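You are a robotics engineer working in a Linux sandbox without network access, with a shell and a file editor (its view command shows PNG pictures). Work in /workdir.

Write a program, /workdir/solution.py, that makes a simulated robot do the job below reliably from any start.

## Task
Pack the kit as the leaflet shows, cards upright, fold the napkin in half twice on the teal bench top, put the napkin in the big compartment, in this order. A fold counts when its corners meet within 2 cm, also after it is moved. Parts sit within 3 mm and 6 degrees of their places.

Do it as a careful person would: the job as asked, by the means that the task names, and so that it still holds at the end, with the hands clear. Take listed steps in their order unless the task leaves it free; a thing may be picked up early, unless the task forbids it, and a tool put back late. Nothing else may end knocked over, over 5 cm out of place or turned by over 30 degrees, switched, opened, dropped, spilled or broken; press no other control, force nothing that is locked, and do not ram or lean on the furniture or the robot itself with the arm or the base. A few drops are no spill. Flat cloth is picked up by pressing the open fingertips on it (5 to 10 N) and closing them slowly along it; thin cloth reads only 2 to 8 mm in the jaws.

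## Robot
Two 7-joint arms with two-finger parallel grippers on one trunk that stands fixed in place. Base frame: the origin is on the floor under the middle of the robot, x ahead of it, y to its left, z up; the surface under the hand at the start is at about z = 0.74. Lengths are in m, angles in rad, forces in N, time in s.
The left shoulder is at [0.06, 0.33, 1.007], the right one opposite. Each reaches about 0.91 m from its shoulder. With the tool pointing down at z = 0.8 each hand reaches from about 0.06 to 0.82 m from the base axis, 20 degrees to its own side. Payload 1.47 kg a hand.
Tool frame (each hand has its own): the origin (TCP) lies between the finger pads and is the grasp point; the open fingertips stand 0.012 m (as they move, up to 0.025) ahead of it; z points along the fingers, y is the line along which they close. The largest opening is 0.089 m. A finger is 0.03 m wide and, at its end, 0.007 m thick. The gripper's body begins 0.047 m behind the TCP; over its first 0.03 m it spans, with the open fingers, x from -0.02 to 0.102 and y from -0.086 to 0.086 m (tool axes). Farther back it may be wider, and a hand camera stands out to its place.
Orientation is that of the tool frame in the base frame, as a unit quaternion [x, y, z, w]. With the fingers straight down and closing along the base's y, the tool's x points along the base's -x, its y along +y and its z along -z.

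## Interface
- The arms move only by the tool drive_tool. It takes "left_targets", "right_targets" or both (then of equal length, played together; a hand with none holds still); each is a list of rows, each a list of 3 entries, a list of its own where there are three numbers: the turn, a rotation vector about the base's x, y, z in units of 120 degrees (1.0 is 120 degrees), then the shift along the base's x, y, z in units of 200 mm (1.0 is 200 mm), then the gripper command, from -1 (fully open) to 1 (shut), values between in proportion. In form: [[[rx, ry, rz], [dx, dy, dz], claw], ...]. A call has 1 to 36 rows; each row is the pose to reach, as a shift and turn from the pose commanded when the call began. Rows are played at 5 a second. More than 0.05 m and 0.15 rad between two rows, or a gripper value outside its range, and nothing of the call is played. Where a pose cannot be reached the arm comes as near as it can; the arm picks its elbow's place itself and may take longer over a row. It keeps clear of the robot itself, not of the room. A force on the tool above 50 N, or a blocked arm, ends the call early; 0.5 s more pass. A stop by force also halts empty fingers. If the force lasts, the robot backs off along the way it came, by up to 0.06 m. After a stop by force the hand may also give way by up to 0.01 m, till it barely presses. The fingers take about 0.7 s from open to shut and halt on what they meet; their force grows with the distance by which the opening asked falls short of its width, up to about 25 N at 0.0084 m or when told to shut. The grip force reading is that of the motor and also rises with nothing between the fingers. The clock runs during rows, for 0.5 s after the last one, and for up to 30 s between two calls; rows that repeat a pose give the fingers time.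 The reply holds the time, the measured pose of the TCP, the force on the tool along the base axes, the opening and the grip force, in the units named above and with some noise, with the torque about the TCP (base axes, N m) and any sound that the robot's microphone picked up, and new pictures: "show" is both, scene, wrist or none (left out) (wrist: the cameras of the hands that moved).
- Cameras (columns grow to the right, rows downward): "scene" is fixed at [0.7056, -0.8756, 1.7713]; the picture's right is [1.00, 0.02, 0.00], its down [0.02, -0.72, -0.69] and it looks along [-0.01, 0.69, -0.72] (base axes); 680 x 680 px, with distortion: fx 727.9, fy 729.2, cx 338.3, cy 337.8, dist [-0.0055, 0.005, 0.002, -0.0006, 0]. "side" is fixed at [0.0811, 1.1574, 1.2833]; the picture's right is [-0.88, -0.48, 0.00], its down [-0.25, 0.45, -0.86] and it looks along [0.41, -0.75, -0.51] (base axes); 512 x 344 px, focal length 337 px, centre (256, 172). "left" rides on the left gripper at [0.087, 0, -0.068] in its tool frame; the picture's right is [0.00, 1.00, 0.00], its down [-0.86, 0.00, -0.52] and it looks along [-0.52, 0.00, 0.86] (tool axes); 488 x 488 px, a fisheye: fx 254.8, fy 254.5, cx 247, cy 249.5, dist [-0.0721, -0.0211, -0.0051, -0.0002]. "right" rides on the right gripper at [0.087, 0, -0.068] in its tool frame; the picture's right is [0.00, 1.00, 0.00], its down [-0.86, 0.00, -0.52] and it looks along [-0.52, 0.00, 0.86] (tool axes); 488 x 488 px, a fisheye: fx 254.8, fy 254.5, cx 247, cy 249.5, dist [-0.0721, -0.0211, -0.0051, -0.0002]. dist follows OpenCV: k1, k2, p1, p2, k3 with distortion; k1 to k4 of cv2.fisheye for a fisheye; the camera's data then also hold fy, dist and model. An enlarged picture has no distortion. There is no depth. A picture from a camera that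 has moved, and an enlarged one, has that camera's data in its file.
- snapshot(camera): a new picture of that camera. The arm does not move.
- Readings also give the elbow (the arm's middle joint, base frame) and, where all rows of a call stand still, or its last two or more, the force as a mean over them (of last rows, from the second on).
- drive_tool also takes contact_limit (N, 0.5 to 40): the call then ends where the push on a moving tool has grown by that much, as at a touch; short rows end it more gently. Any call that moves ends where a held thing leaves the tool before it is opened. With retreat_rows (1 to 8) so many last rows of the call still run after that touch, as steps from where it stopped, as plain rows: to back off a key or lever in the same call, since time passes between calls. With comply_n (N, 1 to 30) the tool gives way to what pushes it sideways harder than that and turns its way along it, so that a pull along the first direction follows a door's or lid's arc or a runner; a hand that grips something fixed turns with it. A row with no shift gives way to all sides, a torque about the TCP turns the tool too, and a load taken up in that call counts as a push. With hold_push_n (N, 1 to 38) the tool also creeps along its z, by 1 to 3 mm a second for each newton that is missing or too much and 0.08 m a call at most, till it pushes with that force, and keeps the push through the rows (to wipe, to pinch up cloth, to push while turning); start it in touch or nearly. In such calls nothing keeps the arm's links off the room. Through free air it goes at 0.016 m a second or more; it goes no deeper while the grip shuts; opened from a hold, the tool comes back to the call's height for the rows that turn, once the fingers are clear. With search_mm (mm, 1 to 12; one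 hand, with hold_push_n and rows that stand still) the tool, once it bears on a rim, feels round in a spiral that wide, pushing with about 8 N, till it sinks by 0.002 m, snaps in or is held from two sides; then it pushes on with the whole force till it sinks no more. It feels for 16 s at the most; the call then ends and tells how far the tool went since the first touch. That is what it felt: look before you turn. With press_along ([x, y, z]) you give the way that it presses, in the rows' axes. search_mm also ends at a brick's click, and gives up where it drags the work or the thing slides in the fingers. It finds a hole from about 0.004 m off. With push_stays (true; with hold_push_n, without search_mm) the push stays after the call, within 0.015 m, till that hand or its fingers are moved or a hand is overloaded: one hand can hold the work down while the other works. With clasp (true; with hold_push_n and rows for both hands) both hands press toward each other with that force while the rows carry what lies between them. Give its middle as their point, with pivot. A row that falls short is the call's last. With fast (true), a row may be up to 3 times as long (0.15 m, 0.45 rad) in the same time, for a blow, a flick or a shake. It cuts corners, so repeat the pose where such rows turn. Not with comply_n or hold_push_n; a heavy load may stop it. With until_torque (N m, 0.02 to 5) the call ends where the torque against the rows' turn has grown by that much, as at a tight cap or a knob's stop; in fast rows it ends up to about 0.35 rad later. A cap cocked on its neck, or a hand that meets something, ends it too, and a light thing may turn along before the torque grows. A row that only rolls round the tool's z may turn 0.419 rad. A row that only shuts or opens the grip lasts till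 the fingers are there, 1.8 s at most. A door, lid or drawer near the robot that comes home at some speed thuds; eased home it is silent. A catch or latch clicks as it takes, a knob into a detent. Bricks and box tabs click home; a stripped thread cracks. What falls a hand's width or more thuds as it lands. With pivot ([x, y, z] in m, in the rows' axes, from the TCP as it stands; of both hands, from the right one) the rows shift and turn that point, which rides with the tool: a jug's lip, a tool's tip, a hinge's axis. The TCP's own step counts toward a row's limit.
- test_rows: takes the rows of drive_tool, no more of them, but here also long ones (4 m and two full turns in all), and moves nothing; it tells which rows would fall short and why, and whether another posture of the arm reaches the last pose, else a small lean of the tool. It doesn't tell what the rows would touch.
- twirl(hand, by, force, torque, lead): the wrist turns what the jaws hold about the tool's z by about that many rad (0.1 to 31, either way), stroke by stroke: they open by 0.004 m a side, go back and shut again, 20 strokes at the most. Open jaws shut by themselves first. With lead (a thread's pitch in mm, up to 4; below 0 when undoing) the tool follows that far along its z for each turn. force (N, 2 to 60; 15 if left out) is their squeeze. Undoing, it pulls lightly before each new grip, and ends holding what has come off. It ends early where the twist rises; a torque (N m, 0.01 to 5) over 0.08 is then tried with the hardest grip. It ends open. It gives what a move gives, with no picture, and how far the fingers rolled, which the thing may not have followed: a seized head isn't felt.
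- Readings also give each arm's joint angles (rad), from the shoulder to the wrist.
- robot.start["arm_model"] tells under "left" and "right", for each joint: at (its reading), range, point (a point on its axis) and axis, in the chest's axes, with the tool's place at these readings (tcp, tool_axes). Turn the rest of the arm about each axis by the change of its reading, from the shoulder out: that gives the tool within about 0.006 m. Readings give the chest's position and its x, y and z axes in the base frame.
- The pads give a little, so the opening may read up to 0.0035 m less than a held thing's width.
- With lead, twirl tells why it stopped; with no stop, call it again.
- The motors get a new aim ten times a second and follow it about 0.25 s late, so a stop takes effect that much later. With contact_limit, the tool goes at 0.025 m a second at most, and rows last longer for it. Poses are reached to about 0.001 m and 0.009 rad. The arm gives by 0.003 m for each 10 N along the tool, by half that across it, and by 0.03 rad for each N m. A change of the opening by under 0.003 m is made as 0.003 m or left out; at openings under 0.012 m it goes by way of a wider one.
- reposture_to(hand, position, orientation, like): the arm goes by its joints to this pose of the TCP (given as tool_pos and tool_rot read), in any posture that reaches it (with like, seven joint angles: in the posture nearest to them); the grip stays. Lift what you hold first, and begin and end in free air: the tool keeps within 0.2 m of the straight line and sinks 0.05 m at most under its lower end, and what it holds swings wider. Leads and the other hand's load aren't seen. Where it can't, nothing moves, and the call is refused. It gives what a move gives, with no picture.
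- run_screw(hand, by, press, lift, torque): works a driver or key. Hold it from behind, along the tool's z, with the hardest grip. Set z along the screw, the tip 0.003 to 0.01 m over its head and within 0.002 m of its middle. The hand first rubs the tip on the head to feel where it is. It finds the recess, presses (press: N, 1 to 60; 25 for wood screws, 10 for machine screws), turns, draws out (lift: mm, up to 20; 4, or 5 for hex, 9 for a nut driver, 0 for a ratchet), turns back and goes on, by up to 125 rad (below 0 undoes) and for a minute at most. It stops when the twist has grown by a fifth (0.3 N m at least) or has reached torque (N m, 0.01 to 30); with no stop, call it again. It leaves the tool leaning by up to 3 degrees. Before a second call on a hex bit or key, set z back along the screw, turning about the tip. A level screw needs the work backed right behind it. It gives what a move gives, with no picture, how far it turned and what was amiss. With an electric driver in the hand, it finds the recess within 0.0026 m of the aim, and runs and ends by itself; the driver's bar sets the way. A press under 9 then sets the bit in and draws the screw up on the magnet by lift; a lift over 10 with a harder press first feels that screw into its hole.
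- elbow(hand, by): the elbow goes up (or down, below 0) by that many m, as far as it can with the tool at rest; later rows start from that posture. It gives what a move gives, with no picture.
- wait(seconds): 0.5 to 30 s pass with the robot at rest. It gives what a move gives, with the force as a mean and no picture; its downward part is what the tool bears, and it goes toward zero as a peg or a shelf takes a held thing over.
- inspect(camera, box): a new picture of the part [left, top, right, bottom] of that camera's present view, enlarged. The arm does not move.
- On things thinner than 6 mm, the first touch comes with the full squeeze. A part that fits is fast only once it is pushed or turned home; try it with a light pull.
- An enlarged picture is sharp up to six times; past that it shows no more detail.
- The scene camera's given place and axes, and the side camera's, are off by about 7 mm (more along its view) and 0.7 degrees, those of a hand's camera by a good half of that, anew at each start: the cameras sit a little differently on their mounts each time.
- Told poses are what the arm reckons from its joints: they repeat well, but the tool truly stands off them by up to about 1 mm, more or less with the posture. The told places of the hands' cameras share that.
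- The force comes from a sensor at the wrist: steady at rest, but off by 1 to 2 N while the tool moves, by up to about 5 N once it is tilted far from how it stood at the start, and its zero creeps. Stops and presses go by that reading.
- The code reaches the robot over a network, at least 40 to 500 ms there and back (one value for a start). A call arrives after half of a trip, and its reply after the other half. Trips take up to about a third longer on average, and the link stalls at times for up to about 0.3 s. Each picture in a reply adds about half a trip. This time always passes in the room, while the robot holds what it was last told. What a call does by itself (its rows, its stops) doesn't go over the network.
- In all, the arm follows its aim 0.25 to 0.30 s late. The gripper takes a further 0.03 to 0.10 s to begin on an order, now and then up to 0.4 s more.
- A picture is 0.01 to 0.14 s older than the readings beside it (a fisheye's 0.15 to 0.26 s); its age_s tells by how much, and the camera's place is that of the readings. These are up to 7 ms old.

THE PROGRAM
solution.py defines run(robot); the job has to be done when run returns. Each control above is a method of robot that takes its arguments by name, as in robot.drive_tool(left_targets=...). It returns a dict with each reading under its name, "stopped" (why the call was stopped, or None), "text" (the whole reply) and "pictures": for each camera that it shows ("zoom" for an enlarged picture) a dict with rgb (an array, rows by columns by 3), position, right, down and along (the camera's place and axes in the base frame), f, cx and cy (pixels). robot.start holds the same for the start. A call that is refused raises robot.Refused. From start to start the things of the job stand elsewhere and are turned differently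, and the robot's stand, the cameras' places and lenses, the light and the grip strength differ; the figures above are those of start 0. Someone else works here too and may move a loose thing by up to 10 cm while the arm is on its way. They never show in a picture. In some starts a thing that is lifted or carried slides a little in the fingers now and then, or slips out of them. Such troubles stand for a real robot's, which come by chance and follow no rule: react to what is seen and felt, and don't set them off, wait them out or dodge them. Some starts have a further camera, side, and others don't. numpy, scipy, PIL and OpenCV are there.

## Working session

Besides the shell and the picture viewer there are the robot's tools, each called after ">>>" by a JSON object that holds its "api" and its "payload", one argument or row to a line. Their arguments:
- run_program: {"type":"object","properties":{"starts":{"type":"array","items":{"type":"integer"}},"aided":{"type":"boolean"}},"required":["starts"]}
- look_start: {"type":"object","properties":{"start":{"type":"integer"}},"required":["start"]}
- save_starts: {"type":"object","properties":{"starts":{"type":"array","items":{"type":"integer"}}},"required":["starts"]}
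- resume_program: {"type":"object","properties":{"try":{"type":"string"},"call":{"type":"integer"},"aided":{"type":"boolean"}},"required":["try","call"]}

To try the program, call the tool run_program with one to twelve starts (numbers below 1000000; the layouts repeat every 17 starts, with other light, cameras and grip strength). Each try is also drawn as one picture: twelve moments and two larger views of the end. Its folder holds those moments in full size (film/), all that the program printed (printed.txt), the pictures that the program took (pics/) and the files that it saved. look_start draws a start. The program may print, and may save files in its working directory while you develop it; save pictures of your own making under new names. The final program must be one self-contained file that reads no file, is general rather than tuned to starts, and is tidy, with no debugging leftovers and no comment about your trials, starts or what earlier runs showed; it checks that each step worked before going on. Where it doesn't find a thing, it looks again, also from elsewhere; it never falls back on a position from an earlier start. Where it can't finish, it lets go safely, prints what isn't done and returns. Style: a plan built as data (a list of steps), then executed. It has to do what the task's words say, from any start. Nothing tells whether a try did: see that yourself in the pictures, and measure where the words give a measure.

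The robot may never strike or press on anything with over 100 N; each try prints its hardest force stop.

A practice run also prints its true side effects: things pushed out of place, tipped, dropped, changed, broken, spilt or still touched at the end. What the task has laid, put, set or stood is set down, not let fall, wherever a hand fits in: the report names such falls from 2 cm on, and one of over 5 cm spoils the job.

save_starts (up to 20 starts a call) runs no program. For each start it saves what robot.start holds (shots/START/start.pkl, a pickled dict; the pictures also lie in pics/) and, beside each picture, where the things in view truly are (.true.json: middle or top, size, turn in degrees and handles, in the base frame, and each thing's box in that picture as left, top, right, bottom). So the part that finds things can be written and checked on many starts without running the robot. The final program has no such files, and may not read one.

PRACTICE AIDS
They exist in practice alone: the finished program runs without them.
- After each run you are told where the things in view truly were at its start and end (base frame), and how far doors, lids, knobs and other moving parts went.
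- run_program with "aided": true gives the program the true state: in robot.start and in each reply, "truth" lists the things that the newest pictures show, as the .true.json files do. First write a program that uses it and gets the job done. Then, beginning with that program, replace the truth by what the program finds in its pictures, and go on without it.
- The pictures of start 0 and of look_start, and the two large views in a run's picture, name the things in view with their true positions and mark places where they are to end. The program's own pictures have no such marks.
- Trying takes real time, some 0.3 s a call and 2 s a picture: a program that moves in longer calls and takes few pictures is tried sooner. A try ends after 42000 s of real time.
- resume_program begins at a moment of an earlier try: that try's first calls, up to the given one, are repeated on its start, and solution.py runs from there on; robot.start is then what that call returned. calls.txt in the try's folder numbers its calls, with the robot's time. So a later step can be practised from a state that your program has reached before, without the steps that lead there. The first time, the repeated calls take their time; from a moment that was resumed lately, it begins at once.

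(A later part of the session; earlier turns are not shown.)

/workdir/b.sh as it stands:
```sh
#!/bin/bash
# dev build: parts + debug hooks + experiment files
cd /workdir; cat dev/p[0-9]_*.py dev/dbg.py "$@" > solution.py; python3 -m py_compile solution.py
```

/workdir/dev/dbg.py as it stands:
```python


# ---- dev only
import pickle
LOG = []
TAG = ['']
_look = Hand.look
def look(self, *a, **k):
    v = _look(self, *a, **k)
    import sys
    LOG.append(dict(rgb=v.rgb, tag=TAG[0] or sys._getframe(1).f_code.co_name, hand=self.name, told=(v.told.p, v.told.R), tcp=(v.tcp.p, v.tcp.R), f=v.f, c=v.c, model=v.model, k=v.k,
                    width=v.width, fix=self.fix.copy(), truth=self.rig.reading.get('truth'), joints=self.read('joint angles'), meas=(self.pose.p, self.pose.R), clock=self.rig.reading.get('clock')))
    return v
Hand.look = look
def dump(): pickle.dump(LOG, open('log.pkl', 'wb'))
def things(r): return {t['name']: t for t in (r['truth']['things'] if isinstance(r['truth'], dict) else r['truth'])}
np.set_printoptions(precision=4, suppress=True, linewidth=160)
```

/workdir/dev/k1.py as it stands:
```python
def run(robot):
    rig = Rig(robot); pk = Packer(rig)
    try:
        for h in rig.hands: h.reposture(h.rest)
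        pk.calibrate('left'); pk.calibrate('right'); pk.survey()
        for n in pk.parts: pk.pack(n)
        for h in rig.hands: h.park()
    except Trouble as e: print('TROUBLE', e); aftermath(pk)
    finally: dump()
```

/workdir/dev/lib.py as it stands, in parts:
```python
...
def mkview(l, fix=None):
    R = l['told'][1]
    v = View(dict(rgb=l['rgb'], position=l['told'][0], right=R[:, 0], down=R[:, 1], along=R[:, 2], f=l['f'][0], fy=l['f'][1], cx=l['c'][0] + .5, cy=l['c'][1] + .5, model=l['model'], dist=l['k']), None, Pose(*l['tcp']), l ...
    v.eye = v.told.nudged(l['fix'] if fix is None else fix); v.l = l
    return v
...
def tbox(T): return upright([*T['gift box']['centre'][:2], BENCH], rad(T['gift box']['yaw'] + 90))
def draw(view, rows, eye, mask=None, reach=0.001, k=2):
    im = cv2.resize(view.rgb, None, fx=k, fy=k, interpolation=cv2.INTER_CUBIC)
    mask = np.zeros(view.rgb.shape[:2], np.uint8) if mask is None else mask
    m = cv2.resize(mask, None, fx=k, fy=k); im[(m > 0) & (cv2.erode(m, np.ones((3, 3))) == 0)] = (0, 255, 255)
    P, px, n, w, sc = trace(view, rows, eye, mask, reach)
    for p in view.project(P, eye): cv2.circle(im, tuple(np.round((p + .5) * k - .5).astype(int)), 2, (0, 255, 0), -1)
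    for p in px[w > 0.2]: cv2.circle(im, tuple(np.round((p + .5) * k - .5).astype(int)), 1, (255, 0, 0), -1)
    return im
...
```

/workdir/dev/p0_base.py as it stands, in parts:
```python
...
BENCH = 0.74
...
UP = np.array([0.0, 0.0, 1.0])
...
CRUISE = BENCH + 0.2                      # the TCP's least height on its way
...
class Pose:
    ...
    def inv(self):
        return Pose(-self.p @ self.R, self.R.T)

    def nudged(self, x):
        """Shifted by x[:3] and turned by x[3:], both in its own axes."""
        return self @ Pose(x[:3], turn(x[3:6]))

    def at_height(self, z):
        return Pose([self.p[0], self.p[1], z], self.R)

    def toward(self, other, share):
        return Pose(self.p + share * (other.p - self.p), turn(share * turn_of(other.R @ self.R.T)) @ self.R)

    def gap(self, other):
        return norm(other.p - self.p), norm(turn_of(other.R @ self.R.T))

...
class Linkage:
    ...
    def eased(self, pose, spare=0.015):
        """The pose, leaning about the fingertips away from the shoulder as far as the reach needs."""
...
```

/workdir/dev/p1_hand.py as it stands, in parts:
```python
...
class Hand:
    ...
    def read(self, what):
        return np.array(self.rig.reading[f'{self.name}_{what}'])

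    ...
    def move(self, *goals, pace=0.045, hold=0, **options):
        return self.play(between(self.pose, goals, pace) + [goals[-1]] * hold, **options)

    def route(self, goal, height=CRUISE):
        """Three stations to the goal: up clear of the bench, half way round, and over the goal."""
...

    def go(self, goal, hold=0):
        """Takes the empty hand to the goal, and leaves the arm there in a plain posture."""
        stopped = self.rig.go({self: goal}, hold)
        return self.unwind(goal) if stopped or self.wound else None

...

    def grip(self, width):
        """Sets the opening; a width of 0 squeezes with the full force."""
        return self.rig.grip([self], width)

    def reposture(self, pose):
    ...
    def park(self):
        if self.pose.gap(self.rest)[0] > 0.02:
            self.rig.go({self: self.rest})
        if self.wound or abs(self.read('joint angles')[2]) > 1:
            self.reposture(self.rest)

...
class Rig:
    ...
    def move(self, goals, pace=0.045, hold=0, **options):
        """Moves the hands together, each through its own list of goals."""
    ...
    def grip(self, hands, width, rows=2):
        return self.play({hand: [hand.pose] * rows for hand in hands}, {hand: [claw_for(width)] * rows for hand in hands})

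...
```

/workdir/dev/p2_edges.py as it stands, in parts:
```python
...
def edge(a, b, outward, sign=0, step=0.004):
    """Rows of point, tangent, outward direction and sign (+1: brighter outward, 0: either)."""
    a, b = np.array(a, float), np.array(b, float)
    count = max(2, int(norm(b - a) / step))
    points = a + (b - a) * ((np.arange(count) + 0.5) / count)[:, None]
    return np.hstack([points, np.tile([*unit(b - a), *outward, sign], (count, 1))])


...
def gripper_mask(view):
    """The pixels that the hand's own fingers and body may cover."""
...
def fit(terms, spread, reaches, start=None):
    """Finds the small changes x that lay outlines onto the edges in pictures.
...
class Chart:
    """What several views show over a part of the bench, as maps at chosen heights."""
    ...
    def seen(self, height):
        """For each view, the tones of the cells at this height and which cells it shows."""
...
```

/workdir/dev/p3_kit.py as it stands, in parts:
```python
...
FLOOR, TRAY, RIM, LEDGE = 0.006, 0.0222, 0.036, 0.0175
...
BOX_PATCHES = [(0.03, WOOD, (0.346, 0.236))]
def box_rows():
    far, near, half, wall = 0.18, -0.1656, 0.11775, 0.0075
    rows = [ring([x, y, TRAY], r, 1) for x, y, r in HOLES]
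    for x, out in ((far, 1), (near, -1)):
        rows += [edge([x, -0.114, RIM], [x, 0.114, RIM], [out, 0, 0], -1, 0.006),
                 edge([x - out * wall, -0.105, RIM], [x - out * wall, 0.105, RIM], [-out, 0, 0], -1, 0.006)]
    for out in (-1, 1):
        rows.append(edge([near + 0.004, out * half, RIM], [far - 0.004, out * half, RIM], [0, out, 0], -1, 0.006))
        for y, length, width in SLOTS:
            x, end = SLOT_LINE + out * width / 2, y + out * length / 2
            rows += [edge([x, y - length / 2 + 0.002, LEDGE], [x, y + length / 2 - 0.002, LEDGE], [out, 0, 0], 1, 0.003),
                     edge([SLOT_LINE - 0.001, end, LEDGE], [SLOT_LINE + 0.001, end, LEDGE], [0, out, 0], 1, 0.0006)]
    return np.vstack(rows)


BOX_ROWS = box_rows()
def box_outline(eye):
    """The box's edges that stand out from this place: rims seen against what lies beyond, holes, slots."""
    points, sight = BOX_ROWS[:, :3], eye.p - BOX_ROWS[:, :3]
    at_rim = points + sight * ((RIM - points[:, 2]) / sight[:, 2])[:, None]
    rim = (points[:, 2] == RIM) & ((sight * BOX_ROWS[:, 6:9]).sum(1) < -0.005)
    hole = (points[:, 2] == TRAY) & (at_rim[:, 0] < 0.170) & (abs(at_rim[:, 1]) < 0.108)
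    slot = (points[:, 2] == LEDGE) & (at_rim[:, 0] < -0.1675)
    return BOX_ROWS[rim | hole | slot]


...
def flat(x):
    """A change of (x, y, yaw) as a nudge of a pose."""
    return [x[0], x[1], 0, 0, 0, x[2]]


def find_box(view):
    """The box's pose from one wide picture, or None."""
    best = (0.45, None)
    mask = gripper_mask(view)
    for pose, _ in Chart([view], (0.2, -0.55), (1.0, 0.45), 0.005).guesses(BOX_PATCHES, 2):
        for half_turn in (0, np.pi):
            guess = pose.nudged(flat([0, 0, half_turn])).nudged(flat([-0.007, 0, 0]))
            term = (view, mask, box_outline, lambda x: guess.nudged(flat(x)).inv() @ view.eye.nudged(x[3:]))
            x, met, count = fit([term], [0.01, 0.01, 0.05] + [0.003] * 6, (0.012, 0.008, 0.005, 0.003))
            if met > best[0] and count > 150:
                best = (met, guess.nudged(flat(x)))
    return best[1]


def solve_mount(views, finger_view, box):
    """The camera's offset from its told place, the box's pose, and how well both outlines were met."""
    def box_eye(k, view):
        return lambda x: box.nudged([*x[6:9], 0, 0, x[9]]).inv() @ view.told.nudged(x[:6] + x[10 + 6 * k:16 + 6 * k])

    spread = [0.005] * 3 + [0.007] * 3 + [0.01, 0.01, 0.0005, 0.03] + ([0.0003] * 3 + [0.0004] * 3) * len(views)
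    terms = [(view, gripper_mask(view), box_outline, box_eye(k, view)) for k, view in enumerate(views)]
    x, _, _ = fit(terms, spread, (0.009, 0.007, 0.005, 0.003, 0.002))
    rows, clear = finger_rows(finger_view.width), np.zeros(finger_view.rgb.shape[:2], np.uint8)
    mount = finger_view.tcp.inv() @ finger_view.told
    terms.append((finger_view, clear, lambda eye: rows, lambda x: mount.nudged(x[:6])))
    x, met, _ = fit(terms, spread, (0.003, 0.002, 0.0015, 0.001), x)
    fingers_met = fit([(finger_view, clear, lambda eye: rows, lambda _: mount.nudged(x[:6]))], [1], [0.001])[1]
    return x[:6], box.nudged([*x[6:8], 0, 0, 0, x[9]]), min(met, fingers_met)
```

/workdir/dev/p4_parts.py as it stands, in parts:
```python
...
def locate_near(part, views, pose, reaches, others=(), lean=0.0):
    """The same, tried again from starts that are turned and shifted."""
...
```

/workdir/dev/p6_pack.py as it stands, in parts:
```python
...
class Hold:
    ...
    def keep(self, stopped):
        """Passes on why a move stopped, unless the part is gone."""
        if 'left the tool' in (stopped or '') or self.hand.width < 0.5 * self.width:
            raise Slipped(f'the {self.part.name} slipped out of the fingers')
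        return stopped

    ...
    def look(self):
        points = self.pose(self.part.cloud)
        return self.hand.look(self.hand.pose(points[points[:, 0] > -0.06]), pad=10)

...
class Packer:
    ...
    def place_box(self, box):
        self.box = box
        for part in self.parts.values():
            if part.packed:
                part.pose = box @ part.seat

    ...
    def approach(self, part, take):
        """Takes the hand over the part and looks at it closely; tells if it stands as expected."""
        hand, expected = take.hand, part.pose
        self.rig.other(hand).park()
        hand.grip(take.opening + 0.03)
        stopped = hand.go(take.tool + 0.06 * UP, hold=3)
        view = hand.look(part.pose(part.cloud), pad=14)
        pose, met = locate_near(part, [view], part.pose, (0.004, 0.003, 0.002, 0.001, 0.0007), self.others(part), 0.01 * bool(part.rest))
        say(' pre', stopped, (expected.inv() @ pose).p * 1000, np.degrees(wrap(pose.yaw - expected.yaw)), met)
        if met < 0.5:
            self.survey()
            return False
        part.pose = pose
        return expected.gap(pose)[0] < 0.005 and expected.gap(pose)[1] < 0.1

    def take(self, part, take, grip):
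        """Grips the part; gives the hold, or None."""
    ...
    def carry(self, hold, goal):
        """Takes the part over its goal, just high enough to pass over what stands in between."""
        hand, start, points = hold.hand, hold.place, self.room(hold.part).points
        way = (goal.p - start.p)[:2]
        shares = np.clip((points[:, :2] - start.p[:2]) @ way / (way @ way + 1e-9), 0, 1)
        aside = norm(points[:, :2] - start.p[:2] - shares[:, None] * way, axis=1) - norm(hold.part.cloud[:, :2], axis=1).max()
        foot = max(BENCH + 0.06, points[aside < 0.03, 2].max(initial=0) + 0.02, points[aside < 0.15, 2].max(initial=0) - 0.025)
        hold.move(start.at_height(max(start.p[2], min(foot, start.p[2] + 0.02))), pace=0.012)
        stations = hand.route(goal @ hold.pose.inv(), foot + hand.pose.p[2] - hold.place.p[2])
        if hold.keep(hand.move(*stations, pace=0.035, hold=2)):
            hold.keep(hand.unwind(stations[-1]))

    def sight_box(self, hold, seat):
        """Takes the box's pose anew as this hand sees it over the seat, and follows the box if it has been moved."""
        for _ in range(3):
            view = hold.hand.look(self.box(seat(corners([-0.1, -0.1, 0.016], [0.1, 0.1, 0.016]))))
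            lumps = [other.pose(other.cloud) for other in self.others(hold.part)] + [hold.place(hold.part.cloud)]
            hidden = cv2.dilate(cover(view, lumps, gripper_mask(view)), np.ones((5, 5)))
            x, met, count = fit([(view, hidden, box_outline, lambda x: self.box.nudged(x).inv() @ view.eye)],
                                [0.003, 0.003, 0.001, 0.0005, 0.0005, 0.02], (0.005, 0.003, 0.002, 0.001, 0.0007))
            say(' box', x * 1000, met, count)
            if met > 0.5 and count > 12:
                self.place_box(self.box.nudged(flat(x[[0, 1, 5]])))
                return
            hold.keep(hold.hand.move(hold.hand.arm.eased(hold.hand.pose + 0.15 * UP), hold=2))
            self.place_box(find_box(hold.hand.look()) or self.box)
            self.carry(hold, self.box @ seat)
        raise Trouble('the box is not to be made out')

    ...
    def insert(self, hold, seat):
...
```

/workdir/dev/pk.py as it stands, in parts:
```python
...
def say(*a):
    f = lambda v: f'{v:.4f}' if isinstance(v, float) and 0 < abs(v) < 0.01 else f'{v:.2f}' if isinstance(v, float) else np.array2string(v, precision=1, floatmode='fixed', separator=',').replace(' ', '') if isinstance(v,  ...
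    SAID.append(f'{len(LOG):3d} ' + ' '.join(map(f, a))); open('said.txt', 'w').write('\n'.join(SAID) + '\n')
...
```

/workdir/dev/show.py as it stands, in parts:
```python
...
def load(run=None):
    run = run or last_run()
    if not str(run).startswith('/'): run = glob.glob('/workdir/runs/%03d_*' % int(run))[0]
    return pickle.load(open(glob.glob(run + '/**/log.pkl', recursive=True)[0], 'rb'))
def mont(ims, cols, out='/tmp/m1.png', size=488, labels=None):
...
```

```bash
cd /workdir && python3 - <<'E'
import re
p='dev/p1_hand.py'; s=open(p).read()
a=s.index("    def go(self, goal, hold=0):\n        \"\"\"Takes the empty hand"); b=s.index("    def grip(self, width):")
s=s[:a]+'''    def travel(self, stations, pace=0.045):
        """Goes through the stations in short legs, and undoes any twist that the upper arm gathers on the way."""
        for station in stations:
            start = self.pose
            count = int(start.gap(station)[0] / 0.22) + 1
            for k in range(count):
                pose = self.arm.eased(start.toward(station, (k + 1) / count))
                stopped = self.move(pose, pace=pace)
                if self.wound and 'left the tool' not in (stopped or ''):
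                    stopped = self.unwind(pose)
                if stopped and 'out of reach' not in stopped:
                    return stopped
        return stopped

    def go(self, goal, hold=0):
        """Takes the empty hand to the goal over the tops of things."""
        self.travel(self.route(goal))
        return self.move(goal, hold=hold)

    @property
    def wound(self):
        joints = self.read('joint angles')
        return abs(joints[2]) > (1.0 if joints[1] < 0.3 else 1.6) or abs(joints[4]) > 2.1

    def unwind(self, goal):
        """Rises, takes a plain posture well over the goal, and comes down on it."""
        high = self.arm.eased(goal.at_height(max(goal.p[2], BENCH + 0.27)))
        self.move(self.arm.eased(self.pose.at_height(high.p[2])))
        before = self.read('joint angles')
        ok = self.reposture(high)
        say(' UNWIND', self.name, ok, np.degrees(before).round(), np.degrees(self.read('joint angles')).round())
        return self.move(high, goal)

'''+s[b:]
s=s.replace('''            self.rig.go({self: self.rest})
        if self.wound or abs(self.read('joint angles')[2]) > 1:
            self.reposture(self.rest)''','''            self.go(self.rest)''')
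open(p,'w').write(s)
p='dev/p6_pack.py'; s=open(p).read()
s=s.replace('''        if hold.keep(hand.move(*stations, pace=0.035, hold=2)):
            hold.keep(hand.unwind(stations[-1]))
''','''        hold.keep(hand.travel(stations, 0.035))
        hold.keep(hand.move(stations[-1], hold=1))
''')
open(p,'w').write(s)
E
./b.sh dev/pk.py dev/k1.py
```

```text
(no output)
```

>>> {"api": "run_program", "payload": {
  "starts": [0,14,15,16],
  "aided": true
}}

```text
start 0: the program ran to its end; ended at 665 s after 437 calls; force stops 0; side effects: none; picture: runs/038_start0/film.png
truly, at the start (base frame, m): gift box middle [0.646, 0.064, 0.758], turned -89.0 degrees; dill seed jar middle [0.852, -0.324, 0.773], turned 113.0 degrees; mustard seed jar middle [0.646, -0.213, 0.773], turned -30.0 degrees; chilli flake jar middle [0.744, -0.319, 0.773], turned -59.0 degrees; peppercorn jar middle [0.513, -0.295, 0.773], turned 111.0 degrees; garlic bulb middle [0.748, -0.182, 0.766], turned 120.0 degrees; salt pot middle [0.579, -0.267, 0.769], turned -10.0 degrees; vinegar bottle middle [0.74, -0.253, 0.793], turned 151.0 degrees; wooden tamper middle [0.379, -0.115, 0.785], turned -33.0 degrees; box divider middle [0.63, -0.123, 0.767], turned 0.0 degrees; gift card middle [0.8, -0.122, 0.773], turned 0.0 degrees; kit price ticket middle [0.899, -0.119, 0.769], turned -76.0 degrees; napkin middle [0.617, 0.405, 0.742], its own corners [[0.417, 0.49, 0.741], [0.532, 0.207, 0.741], [0.819, 0.317, 0.741], [0.699, 0.609, 0.741]], 93% lying open; teal bench top top [0.663, 0.19, 0.74], turned -90.0 degrees; big compartment top [0.59, 0.063, 0.746], turned -89.0 degrees; cup tread middle [0.538, -0.71, 0.746], turned -90.0 degrees
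truly, at the end (base frame, m): gift box middle [0.646, 0.063, 0.758], turned -89.0 degrees; dill seed jar middle [0.733, 0.145, 0.779], turned 125.0 degrees; mustard seed jar middle [0.733, 0.091, 0.779], turned -50.0 degrees; chilli flake jar middle [0.734, 0.039, 0.779], turned -27.0 degrees; peppercorn jar middle [0.735, -0.015, 0.779], turned 112.0 degrees; garlic bulb middle [0.788, 0.147, 0.772], turned 122.0 degrees; salt pot middle [0.79, 0.092, 0.775], turned -29.0 degrees; vinegar bottle middle [0.791, 0.038, 0.799], turned 142.0 degrees; wooden tamper middle [0.791, -0.014, 0.791], turned 8.0 degrees; box divider middle [0.701, 0.064, 0.769], turned -89.0 degrees; gift card middle [0.474, 0.096, 0.773], turned 91.0 degrees; kit price ticket middle [0.473, 0.003, 0.769], turned -89.0 degrees; napkin middle [0.617, 0.405, 0.742], its own corners [[0.417, 0.49, 0.741], [0.532, 0.207, 0.741], [0.819, 0.317, 0.741], [0.699, 0.609, 0.741]], 93% lying open; teal bench top top [0.663, 0.19, 0.74], turned -90.0 degrees; big compartment top [0.59, 0.063, 0.746], turned -89.0 degrees; cup tread middle [0.538, -0.71, 0.746], turned -90.0 degrees

start 14: the program ran to its end; ended at 623 s after 379 calls; force stops 0; side effects: none; picture: runs/038_start14/film.png
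truly, at the start (base frame, m): gift box middle [0.596, -0.058, 0.758], turned -92.0 degrees; dill seed jar middle [0.568, -0.393, 0.773], turned 87.0 degrees; mustard seed jar middle [0.349, -0.262, 0.773], turned 153.0 degrees; chilli flake jar middle [0.718, -0.356, 0.773], turned -125.0 degrees; peppercorn jar middle [0.459, -0.272, 0.773], turned 100.0 degrees; garlic bulb middle [0.634, -0.376, 0.766], turned -5.0 degrees; salt pot middle [0.63, -0.299, 0.769], turned -148.0 degrees; vinegar bottle middle [0.804, -0.395, 0.793], turned -172.0 degrees; wooden tamper middle [0.383, -0.347, 0.785], turned -41.0 degrees; box divider middle [0.573, -0.215, 0.767], turned 0.0 degrees; gift card middle [0.743, -0.214, 0.773], turned 0.0 degrees; kit price ticket middle [0.859, -0.208, 0.769], turned -95.0 degrees; napkin middle [0.635, 0.311, 0.742], its own corners [[0.459, 0.44, 0.741], [0.507, 0.137, 0.741], [0.812, 0.179, 0.741], [0.762, 0.49, 0.741]], 93% lying open; teal bench top top [0.613, 0.09, 0.74], turned -90.0 degrees; big compartment top [0.54, -0.056, 0.746], turned -92.0 degrees; divider rack middle [0.628, -0.215, 0.748], turned 0.0 degrees
truly, at the end (base frame, m): gift box middle [0.596, -0.058, 0.758], turned -92.0 degrees; dill seed jar middle [0.688, 0.02, 0.779], turned 108.0 degrees; mustard seed jar middle [0.686, -0.035, 0.779], turned 141.0 degrees; chilli flake jar middle [0.684, -0.086, 0.779], turned -107.0 degrees; peppercorn jar middle [0.682, -0.141, 0.779], turned 108.0 degrees; garlic bulb middle [0.743, 0.017, 0.772], turned -38.0 degrees; salt pot middle [0.742, -0.035, 0.775], turned -130.0 degrees; vinegar bottle middle [0.74, -0.089, 0.799], turned -154.0 degrees; wooden tamper middle [0.738, -0.143, 0.791], turned -3.0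 degrees; box divider middle [0.651, -0.06, 0.769], turned 88.0 degrees; gift card middle [0.426, -0.016, 0.773], turned 88.0 degrees; kit price ticket middle [0.42, -0.11, 0.769], turned -92.0 degrees; napkin middle [0.635, 0.311, 0.742], its own corners [[0.459, 0.44, 0.741], [0.507, 0.137, 0.741], [0.812, 0.179, 0.741], [0.762, 0.49, 0.741]], 93% lying open; teal bench top top [0.613, 0.09, 0.74], turned -90.0 degrees; big compartment top [0.54, -0.056, 0.746], turned -92.0 degrees; cup tread middle [0.488, -0.81, 0.746], turned -90.0 degrees

start 15: the program ran to its end; ended at 366 s after 231 calls; force stops 0; side effects: none; picture: runs/038_start15/film.png
truly, at the start (base frame, m): gift box middle [0.616, -0.059, 0.758], turned -90.0 degrees; dill seed jar middle [0.904, -0.138, 0.773], turned -79.0 degrees; mustard seed jar middle [0.374, -0.208, 0.773], turned -154.0 degrees; chilli flake jar middle [0.464, -0.326, 0.773], turned -51.0 degrees; peppercorn jar middle [0.669, -0.356, 0.773], turned 107.0 degrees; garlic bulb middle [0.55, -0.31, 0.766], turned -27.0 degrees; salt pot middle [0.635, -0.285, 0.769], turned 35.0 degrees; vinegar bottle middle [0.533, -0.427, 0.793], turned -173.0 degrees; wooden tamper middle [0.32, -0.292, 0.785], turned 84.0 degrees; box divider middle [0.544, -0.213, 0.767], turned -1.0 degrees; gift card middle [0.714, -0.215, 0.773], turned -1.0 degrees; kit price ticket middle [0.731, -0.381, 0.769], turned -96.0 degrees; napkin middle [0.559, 0.305, 0.742], its own corners [[0.377, 0.425, 0.741], [0.44, 0.125, 0.741], [0.742, 0.182, 0.741], [0.677, 0.49, 0.741]], 93% lying open; teal bench top top [0.613, 0.09, 0.74], turned -90.0 degrees; big compartment top [0.56, -0.058, 0.746], turned -90.0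 degrees; divider rack middle [0.599, -0.213, 0.748], turned -1.0 degrees
truly, at the end (base frame, m): gift box middle [0.616, -0.059, 0.758], turned -91.0 degrees; dill seed jar middle [0.854, -0.145, 0.755], turned -84.0 degrees; mustard seed jar middle [0.374, -0.208, 0.773], turned -154.0 degrees; chilli flake jar middle [0.464, -0.326, 0.773], turned -51.0 degrees; peppercorn jar middle [0.669, -0.356, 0.773], turned 107.0 degrees; garlic bulb middle [0.762, 0.019, 0.772], turned -22.0 degrees; salt pot middle [0.76, -0.033, 0.775], turned 54.0 degrees; vinegar bottle middle [0.76, -0.087, 0.799], turned -154.0 degrees; wooden tamper middle [0.76, -0.14, 0.791], turned 103.0 degrees; box divider middle [0.672, -0.059, 0.769], turned 89.0 degrees; gift card middle [0.714, -0.215, 0.773], turned -1.0 degrees; kit price ticket middle [0.731, -0.381, 0.769], turned -96.0 degrees; napkin middle [0.559, 0.305, 0.742], its own corners [[0.377, 0.425, 0.741], [0.44, 0.125, 0.741], [0.742, 0.182, 0.741], [0.677, 0.49, 0.741]], 93% lying open; teal bench top top [0.613, 0.09, 0.74], turned -90.0 degrees; big compartment top [0.56, -0.058, 0.746], turned -91.0 degrees; pickling kit leaflet middle [0.926, 0.148, 0.873], turned -86.0 degrees
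TROUBLE the dill jar slipped out of the fingers

start 16: the program ran to its end; ended at 687 s after 419 calls; force stops 0; side effects: pk ticket is still touched; picture: runs/038_start16/film.png
truly, at the start (base frame, m): gift box middle [0.621, -0.134, 0.758], turned -94.0 degrees; dill seed jar middle [0.443, -0.386, 0.773], turned 58.0 degrees; mustard seed jar middle [0.481, -0.544, 0.773], turned 55.0 degrees; chilli flake jar middle [0.851, -0.415, 0.773], turned 173.0 degrees; peppercorn jar middle [0.49, -0.447, 0.773], turned 52.0 degrees; garlic bulb middle [0.681, -0.391, 0.766], turned 88.0 degrees; salt pot middle [0.313, -0.372, 0.769], turned 44.0 degrees; vinegar bottle middle [0.824, -0.316, 0.793], turned -100.0 degrees; wooden tamper middle [0.642, -0.473, 0.785], turned 61.0 degrees; box divider middle [0.528, -0.31, 0.767], turned 1.0 degrees; gift card middle [0.698, -0.305, 0.773], turned 1.0 degrees; kit price ticket middle [0.743, -0.399, 0.769], turned -82.0 degrees; napkin middle [0.617, 0.219, 0.742], its own corners [[0.451, 0.359, 0.741], [0.478, 0.054, 0.741], [0.784, 0.075, 0.741], [0.756, 0.389, 0.741]], 93% lying open; teal bench top top [0.613, -0.01, 0.74], turned -90.0 degrees; big compartment top [0.565, -0.13, 0.746], turned -94.0 degrees; cup tread middle [0.488, -0.91, 0.746], turned -90.0 degrees
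truly, at the end (base frame, m): gift box middle [0.622, -0.13, 0.758], turned -95.0 degrees; dill seed jar middle [0.718, -0.057, 0.779], turned 82.0 degrees; mustard seed jar middle [0.713, -0.111, 0.779], turned 97.0 degrees; chilli flake jar middle [0.709, -0.163, 0.779], turned -142.0 degrees; peppercorn jar middle [0.704, -0.216, 0.779], turned 104.0 degrees; garlic bulb middle [0.772, -0.062, 0.772], turned 111.0 degrees; salt pot middle [0.769, -0.116, 0.775], turned 109.0 degrees; vinegar bottle middle [0.763, -0.169, 0.799], turned -85.0 degrees; wooden tamper middle [0.76, -0.22, 0.791], turned 96.0 degrees; box divider middle [0.677, -0.135, 0.769], turned 85.0 degrees; gift card middle [0.451, -0.08, 0.773], turned 85.0 degrees; kit price ticket middle [0.446, -0.177, 0.842], turned -94.0 degrees; napkin middle [0.617, 0.219, 0.742], its own corners [[0.451, 0.359, 0.741], [0.478, 0.054, 0.741], [0.784, 0.075, 0.741], [0.756, 0.389, 0.741]], 93% lying open; teal bench top top [0.613, -0.01, 0.74], turned -90.0 degrees; big compartment top [0.567, -0.126, 0.746], turned -95.0 degrees; divider rack middle [0.583, -0.306, 0.748], turned 1.0 degrees
TROUBLE the box is not to be made out
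```

```bash
cd /workdir && grep -h -E "UNWIND|NO GRIP" runs/038_start*/said.txt; echo; tail -8 runs/038_start15/said.txt; echo; tail -32 runs/038_start16/said.txt; python3 dev/show.py /workdir/runs/038_start16 "range(-12,0)" 4 400
```

```text
 20  UNWIND left True [-76.0,-0.0,76.0,111.0,0.0,66.0,-28.0] [-76.0,-1.0,76.0,111.0,1.0,66.0,-28.0]
 22  UNWIND left True [-68.0,-32.0,56.0,127.0,33.0,65.0,-24.0] [-0.0,-16.0,-0.0,129.0,1.0,56.0,2.0]
 37  UNWIND right True [67.0,-6.0,-61.0,120.0,-5.0,43.0,11.0] [7.0,-3.0,-3.0,120.0,3.0,43.0,5.0]
 37  UNWIND left True [-12.0,-21.0,68.0,137.0,-11.0,12.0,41.0] [43.0,-7.0,13.0,133.0,-54.0,21.0,72.0]
 45  UNWIND left True [-11.0,-26.0,59.0,129.0,20.0,46.0,17.0] [48.0,-12.0,6.0,129.0,-11.0,45.0,40.0]
 67  UNWIND right True [103.0,-26.0,-62.0,120.0,-23.0,74.0,-37.0] [32.0,-11.0,-0.0,121.0,-0.0,69.0,-56.0]
 20  UNWIND left True [-23.0,1.0,64.0,117.0,-14.0,43.0,41.0] [-15.0,1.0,56.0,117.0,-14.0,43.0,41.0]
 25  UNWIND left True [-63.0,-9.0,63.0,120.0,12.0,47.0,0.0] [1.0,-4.0,1.0,120.0,0.0,46.0,9.0]

 38  held True [-0.0,0.0,0.2] [0.6,-0.0,0.0] (np.float64(0.93),)
 39  box [0.1,-0.3,-0.4,0.0,-0.0,0.8] 0.99 108
 39   true-believed [1.1,0.1,0.7] tilt 5
 39  lower 0 [-0.3] [0.5,-0.0]
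 40  sits [0.1,-0.0,0.0] 0.88
 40 dill jar right 45.00 3.47 True
 41  pre None [0.1,0.0,0.0] -0.0000 1.00
 42  grip -0.0004 [0.1,0.6,-0.1] 1.00

 54  box [0.2,0.4,-0.7,0.0,0.0,-0.3] 0.96 57
 54   true-believed [0.2,0.1,-0.6] tilt 0
 54  lower 1 [0.7] [0.4,0.2]
 55  sits [1.2,0.1,0.0] 0.91
 55 peppercorn jar right 5.00 1.89 True
 56  pre None [0.4,-0.2,-0.0] 0.0000 0.89
 57  grip -0.0003 [-0.4,0.1,0.5] 0.93
 58  held True [-0.1,-0.0,-0.5] [0.2,-0.3,0.0] (np.float64(0.91),)
 59  box [-0.3,-0.4,-0.5,0.0,0.0,-0.7] 0.99 74
 59   true-believed [0.8,0.2,-0.7] tilt 0
 59  lower 1 [0.4] [0.9,-0.2]
 60  sits [1.4,0.1,-0.0] 0.96
 60 gift card right 15.00 2.87 True
 61  pre None [-4.4,3.5,-0.0] -1.19 0.85
 61 gift card right 15.01 2.88 True
 62  pre None [1.1,0.7,-0.0] 0.56 0.93
 62  grip -0.0003 [-0.0,0.1,0.0] True
 63  box [0.3,-0.1,-0.0,0.0,-0.0,0.0] 0.94 36
 63   true-believed [0.4,4.4,0.3] tilt 0
 63  lower 1 [11.7,11.9,11.7,11.7,10.3] [-1.1,-0.5]
 63  tamp -0.13
 64  box [0.7,1.4,-0.1,0.0,-0.0,-8.4] 0.97 35
 64   true-believed [0.6,4.5,-0.1] tilt 0
 64  lower 0 [12.0,11.3,11.7,11.9,7.0,-0.1] [-0.9,-1.1]
 64  tap True 0.59
 64 price ticket right 0.00 3.79 True
 65  pre None [0.5,-2.5,-0.0] 0.14 0.91
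 66  grip 0.00 [-2.3,-1.1,0.7] 1.00
 67  held True [0.0,-0.0,0.0] [0.1,0.1,-0.0] (np.float64(1.0),)
 68  box [0.4,-0.0,-0.0,-0.0,-0.0,-8.8] 0.46 37
 70  box [0.5,-0.0,-0.0,-0.0,-0.0,-8.9] 0.46 37
 72  box [0.1,-0.0,-0.0,-0.0,-0.0,-8.3] 0.46 37
```

View /tmp/m1.png

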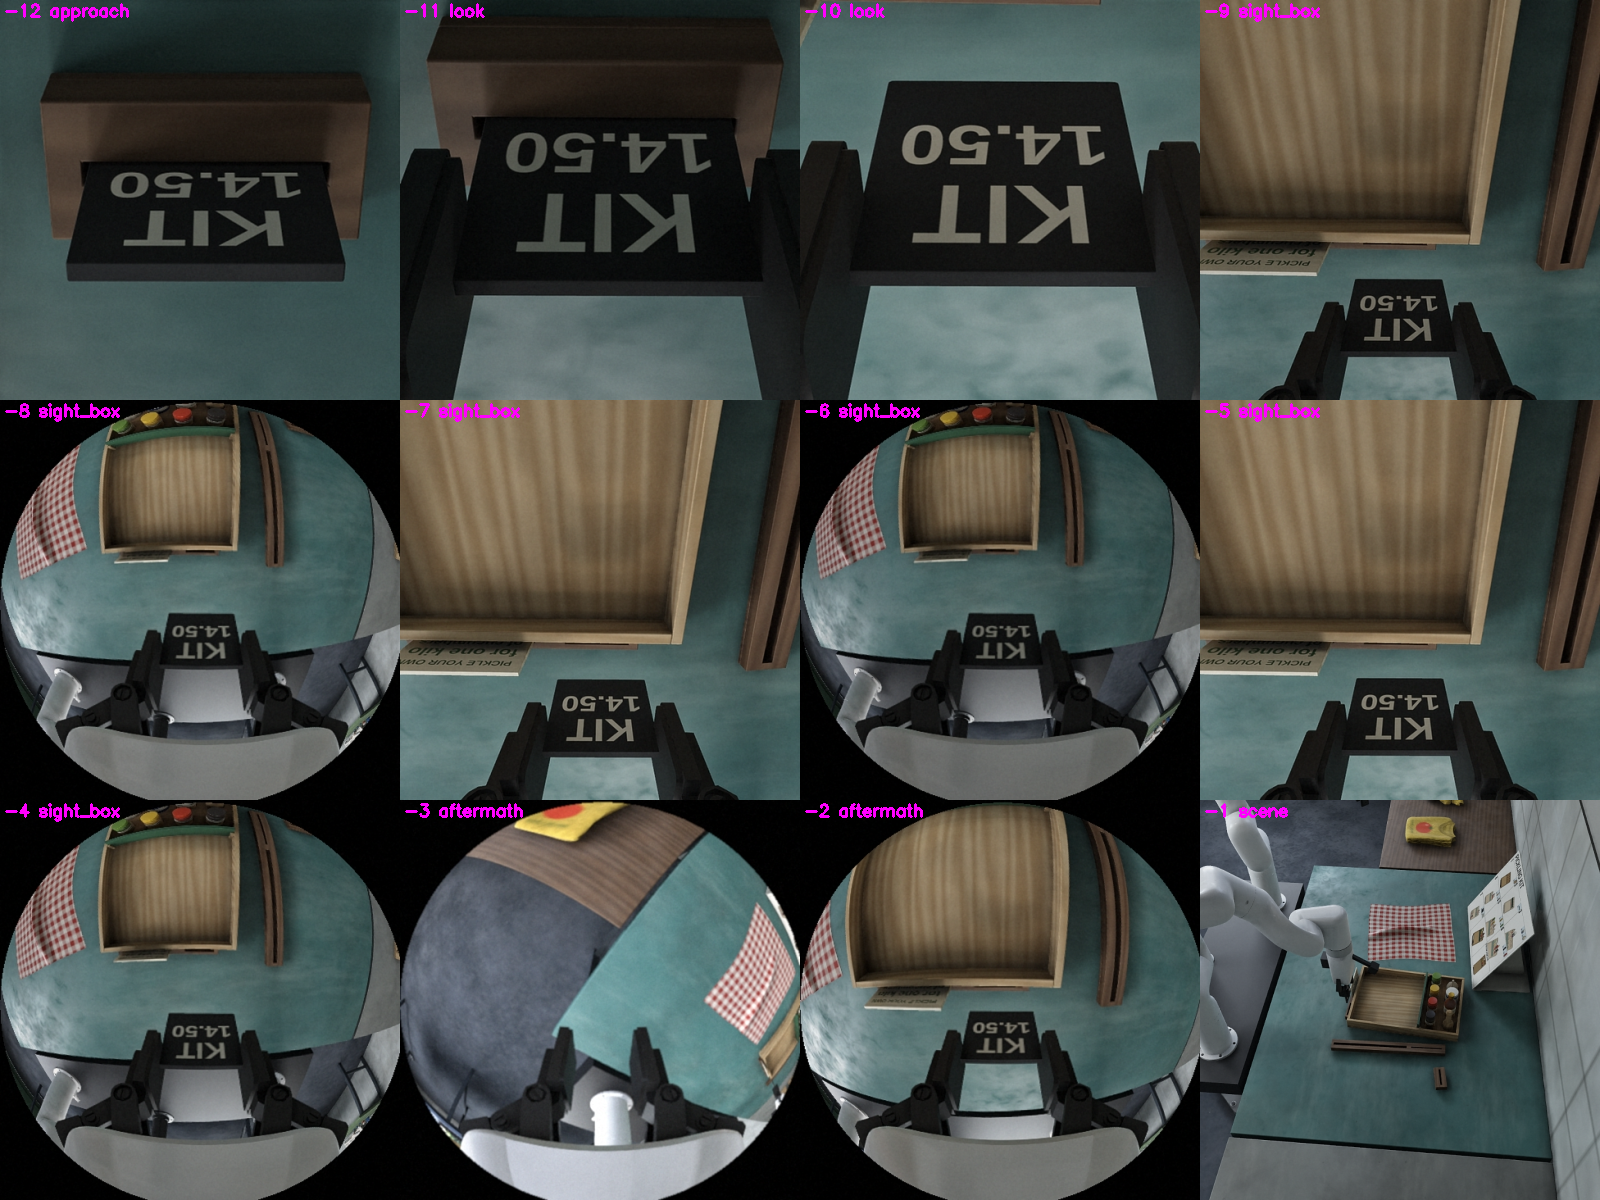

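```bash
cd /workdir && python3 - <<'E'
p='dev/p3_kit.py'; s=open(p).read()
s=s.replace('''        rows.append(edge([near + 0.004, out * half, RIM], [far - 0.004, out * half, RIM], [0, out, 0], -1, 0.006))
''','''        rows += [edge([near + 0.004, out * half, z], [far - 0.004, out * half, z], [0, out, 0], sign, 0.006)
                 for z, sign in ((RIM, -1), (0, 0))]
''')
s=s.replace('''    rim = (points[:, 2] == RIM) & ((sight * BOX_ROWS[:, 6:9]).sum(1) < -0.005)
''','''    facing = (sight * BOX_ROWS[:, 6:9]).sum(1)
    rim = (points[:, 2] == RIM) & (facing < -0.005 * (BOX_ROWS[:, 7] == 0))
    foot = (points[:, 2] == 0) & (facing >= 0)
''').replace("BOX_ROWS[rim | hole | slot]","BOX_ROWS[rim | foot | hole | slot]").replace("rims seen against what lies beyond, holes, slots.","its silhouette, holes and slots.")
open(p,'w').write(s)
E
cat > /tmp/t2.py <<'E'
import sys; sys.path.insert(0,'dev')
from lib import *
ims=[]
for run,idx in (('038_start16',[-9,-8,8,9]),('038_start0',[2,4]),('038_start14',[11,12])):
    L=load('/workdir/runs/'+run)
    for i in idx:
        l=L[i]; fix=[m for m in L if m.get('hand')==l['hand']][-1]['fix']; v=mkview(l,fix)
        T={t['name']:t for t in (l['truth']['things'] if isinstance(l['truth'],dict) else l['truth'])}
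        if 'gift box' not in T: continue
        b=tbox(T)
        x,met,c=fit([(v,gripper_mask(v),box_outline,lambda x:b.nudged(flat(x)).inv()@v.eye)],[.003,.003,.02],(0.008,0.005,0.003,0.002,0.001))
        b=b.nudged(flat(x)); print(run,i,x*1000,met,c)
        e=b.inv()@v.eye; ims.append(draw(v,box_outline(e),e,gripper_mask(v)))
mont(ims,4,size=480)
E
python3 /tmp/t2.py
```

```text
038_start16 -9 [0.11 0.11 4.43] 1.0 51
038_start16 -8 [ 0.13 -0.35  2.95] 0.7049808429118773 261
038_start16 8 [-0.52  0.39  4.42] 0.9444444444444444 450
038_start16 9 [-0.64  0.6   5.02] 0.9181141439205955 403
038_start0 2 [-0.99 -0.2  -1.67] 0.9603960396039604 404
038_start0 4 [-0.97 -0.01 -1.2 ] 0.9510086455331412 347
038_start14 11 [ 0.97 -0.47 -3.41] 0.9204545454545454 352
038_start14 12 [ 0.11  0.4  -0.66] 0.9576719576719577 378
```

View /tmp/m1.png

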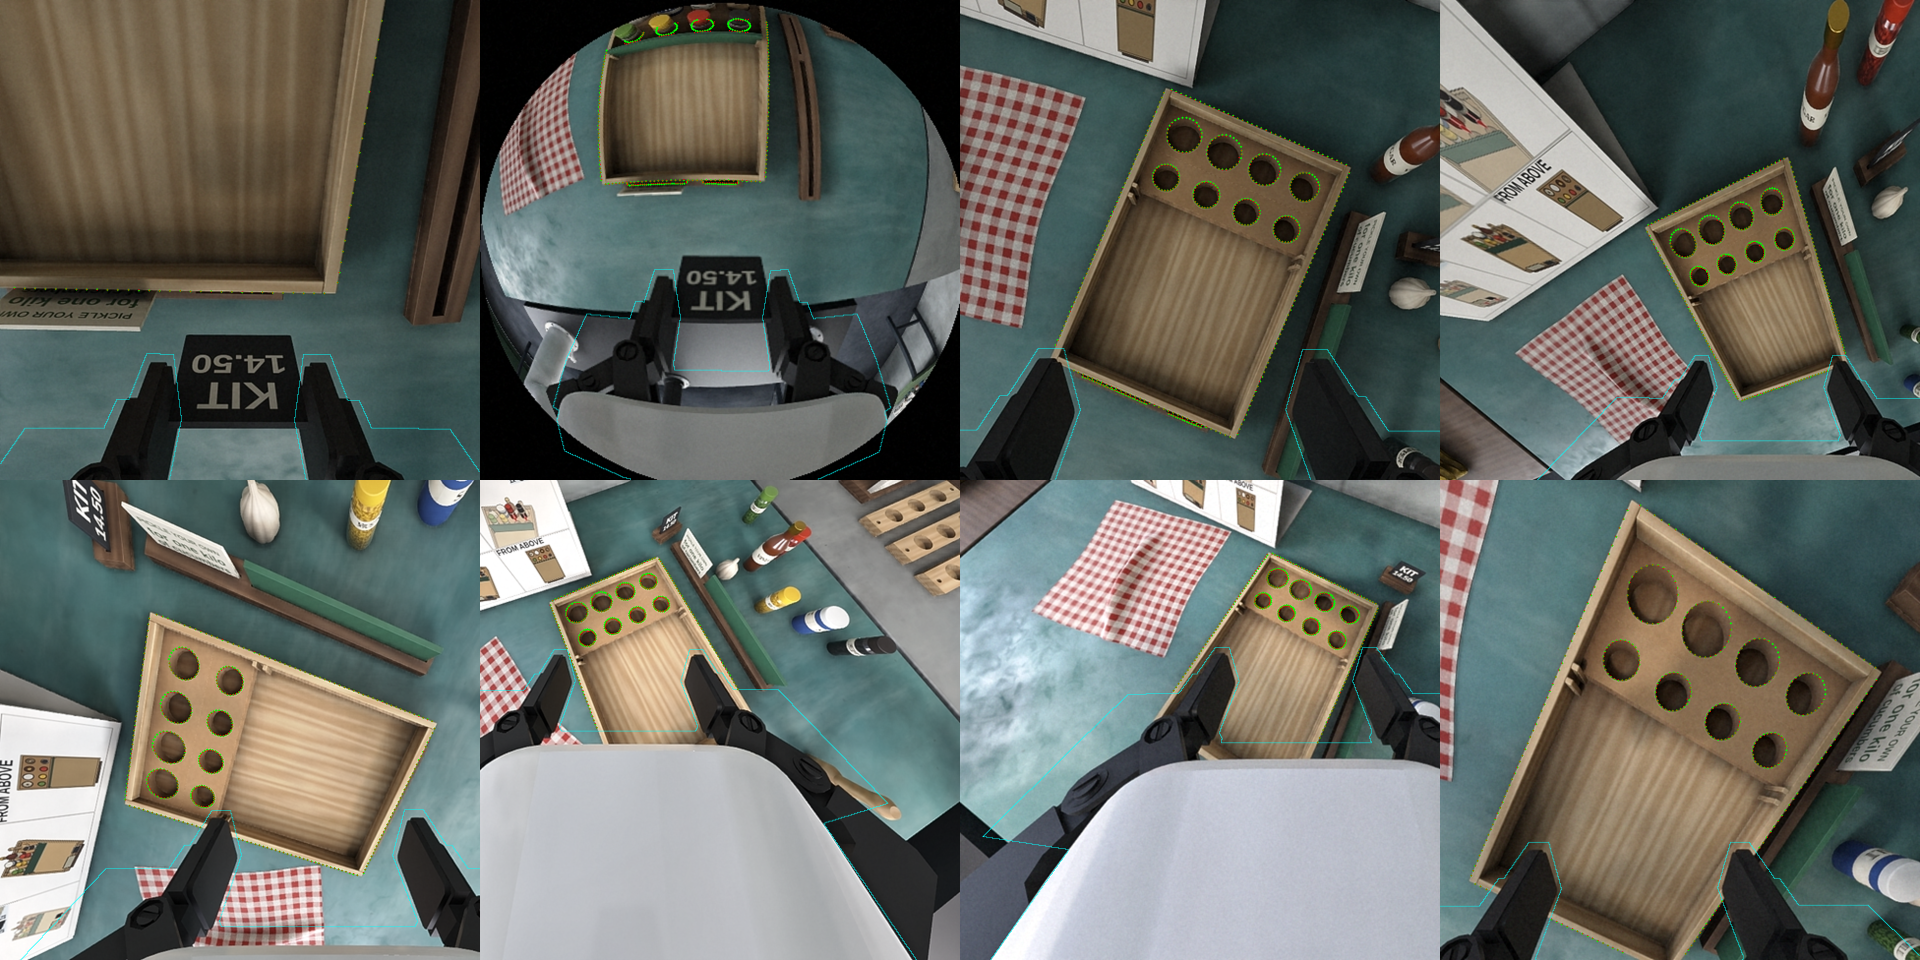

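```bash
cd /workdir && python3 - <<'E'
p='dev/p6_pack.py'; s=open(p).read()
s=s.replace('''        stopped = hand.go(take.tool + 0.06 * UP, hold=3)
        view = hand.look(part.pose(part.cloud), pad=14)
        pose, met = locate_near(part, [view], part.pose,''','''        stations, views = [take.tool + 0.06 * UP], []
        if take.width < 0.01:
            aside = part.pose.R[:, 1] * np.sign(part.pose.R[:, 1] @ (hand.arm.shoulder - part.pose.p))
            stations.insert(0, hand.arm.eased((take.tool + 0.12 * aside).at_height(CRUISE)))
        for station in stations:
            stopped = hand.go(station, hold=3)
            views.append(hand.look(part.pose(part.cloud), pad=14))
        pose, met = locate_near(part, views, part.pose,''')
s=s.replace('''            self.place_box(find_box(hold.hand.look()) or self.box)
''','''            self.place_box(find_box(hold.hand.look(), self.box) or self.box)
''')
open(p,'w').write(s)
p='dev/p3_kit.py'; s=open(p).read()
a=s.index('def find_box(view):'); b=s.index('def solve_mount')
s=s[:a]+'''def find_box(view, last=None):
    """The box's pose from one wide picture, or None; the search also starts from where it was last seen."""
    best, mask = (0.45, None), gripper_mask(view)
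    blobs = Chart([view], (0.2, -0.55), (1.0, 0.45), 0.005).guesses(BOX_PATCHES, 2)
    guesses = [pose.nudged(flat([0, 0, yaw])).nudged(flat([-0.007, 0, 0])) for pose, _ in blobs for yaw in (0, np.pi)]
    for guess in guesses + [last] * bool(last):
        term = (view, mask, box_outline, lambda x: guess.nudged(flat(x)).inv() @ view.eye.nudged(x[3:]))
        x, met, count = fit([term], [0.01, 0.01, 0.05] + [0.003] * 6, (0.012, 0.008, 0.005, 0.003))
        if met > best[0] and count > 150:
            best = (met, guess.nudged(flat(x)))
    return best[1]


'''+s[b:]
open(p,'w').write(s)
E
ls runs/028_start0 runs/029_start0 runs/030* 2>/dev/null | head -40; cat runs/029_start0/printed.txt | cut -c1-220
```

```text
runs/028_start0:
calls.txt
film
film.png
log.pkl
pics
printed.txt
solution.py

runs/029_start0:
calls.txt
film
film.png
log.pkl
pics
printed.txt
solution.py

runs/030_start0:
calls.txt
film
film.png
log.pkl
pics
printed.txt
solution.py
start [[533, 463, 742], [257, 309, 741], [254, 300, 741], [529, 460, 741]] 0.52
centre off 2.4
slide None [('right', 0.0073, 11.0, 2.5), ('left', 0.0112, 9.8, 24.2)]
slid [[513, 450, 742], [283, 320, 741], [278, 311, 741], [509, 448, 741]] 0.43
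0.42 1 (0, 0)
hang None
 hang len [ 0. -2. 15.  4.]
[(0.0112, 24.1), (0.0027, 21.9)]
 laid len [136. 123. 144. 137.] across [  0.   1. -11.  -8.] max 0.024
0.36 -1 (0, 0)
hang None
 hang len [ 0. -2. 12.  4.]
[(0.0112, 24.1), (0.0027, 21.3)]
 laid len [125. 136. 146. 131.] across [  0.  -5. -13. -10.] max 0.026
0.47 1 (15, 30)
hang None
 hang len [ 0.  1. 13.  3.]
[(0.0112, 23.3), (0.0027, 21.5)]
Traceback (most recent call last):
  File "solution.py", line 943, in run
    print(x, s, rolls); hang_and_lay(rig, length, square + length / 2 * way, way, rolls=rad(rolls));
                        ~~~~~~~~~~~~^^^^^^^^^^^^^^^^^^^^^^^^^^^^^^^^^^^^^^^^^^^^^^^^^^^^^^^^^^^^^^^
  File "solution.py", line 822, in hang_and_lay
    assert not stopped, stopped
           ^^^^^^^^^^^
AssertionError: out of reach: row 18 (row 18: joint 4 at its end (1 is at the shoulder); short by 0.009 m and 0.0 rad)
```

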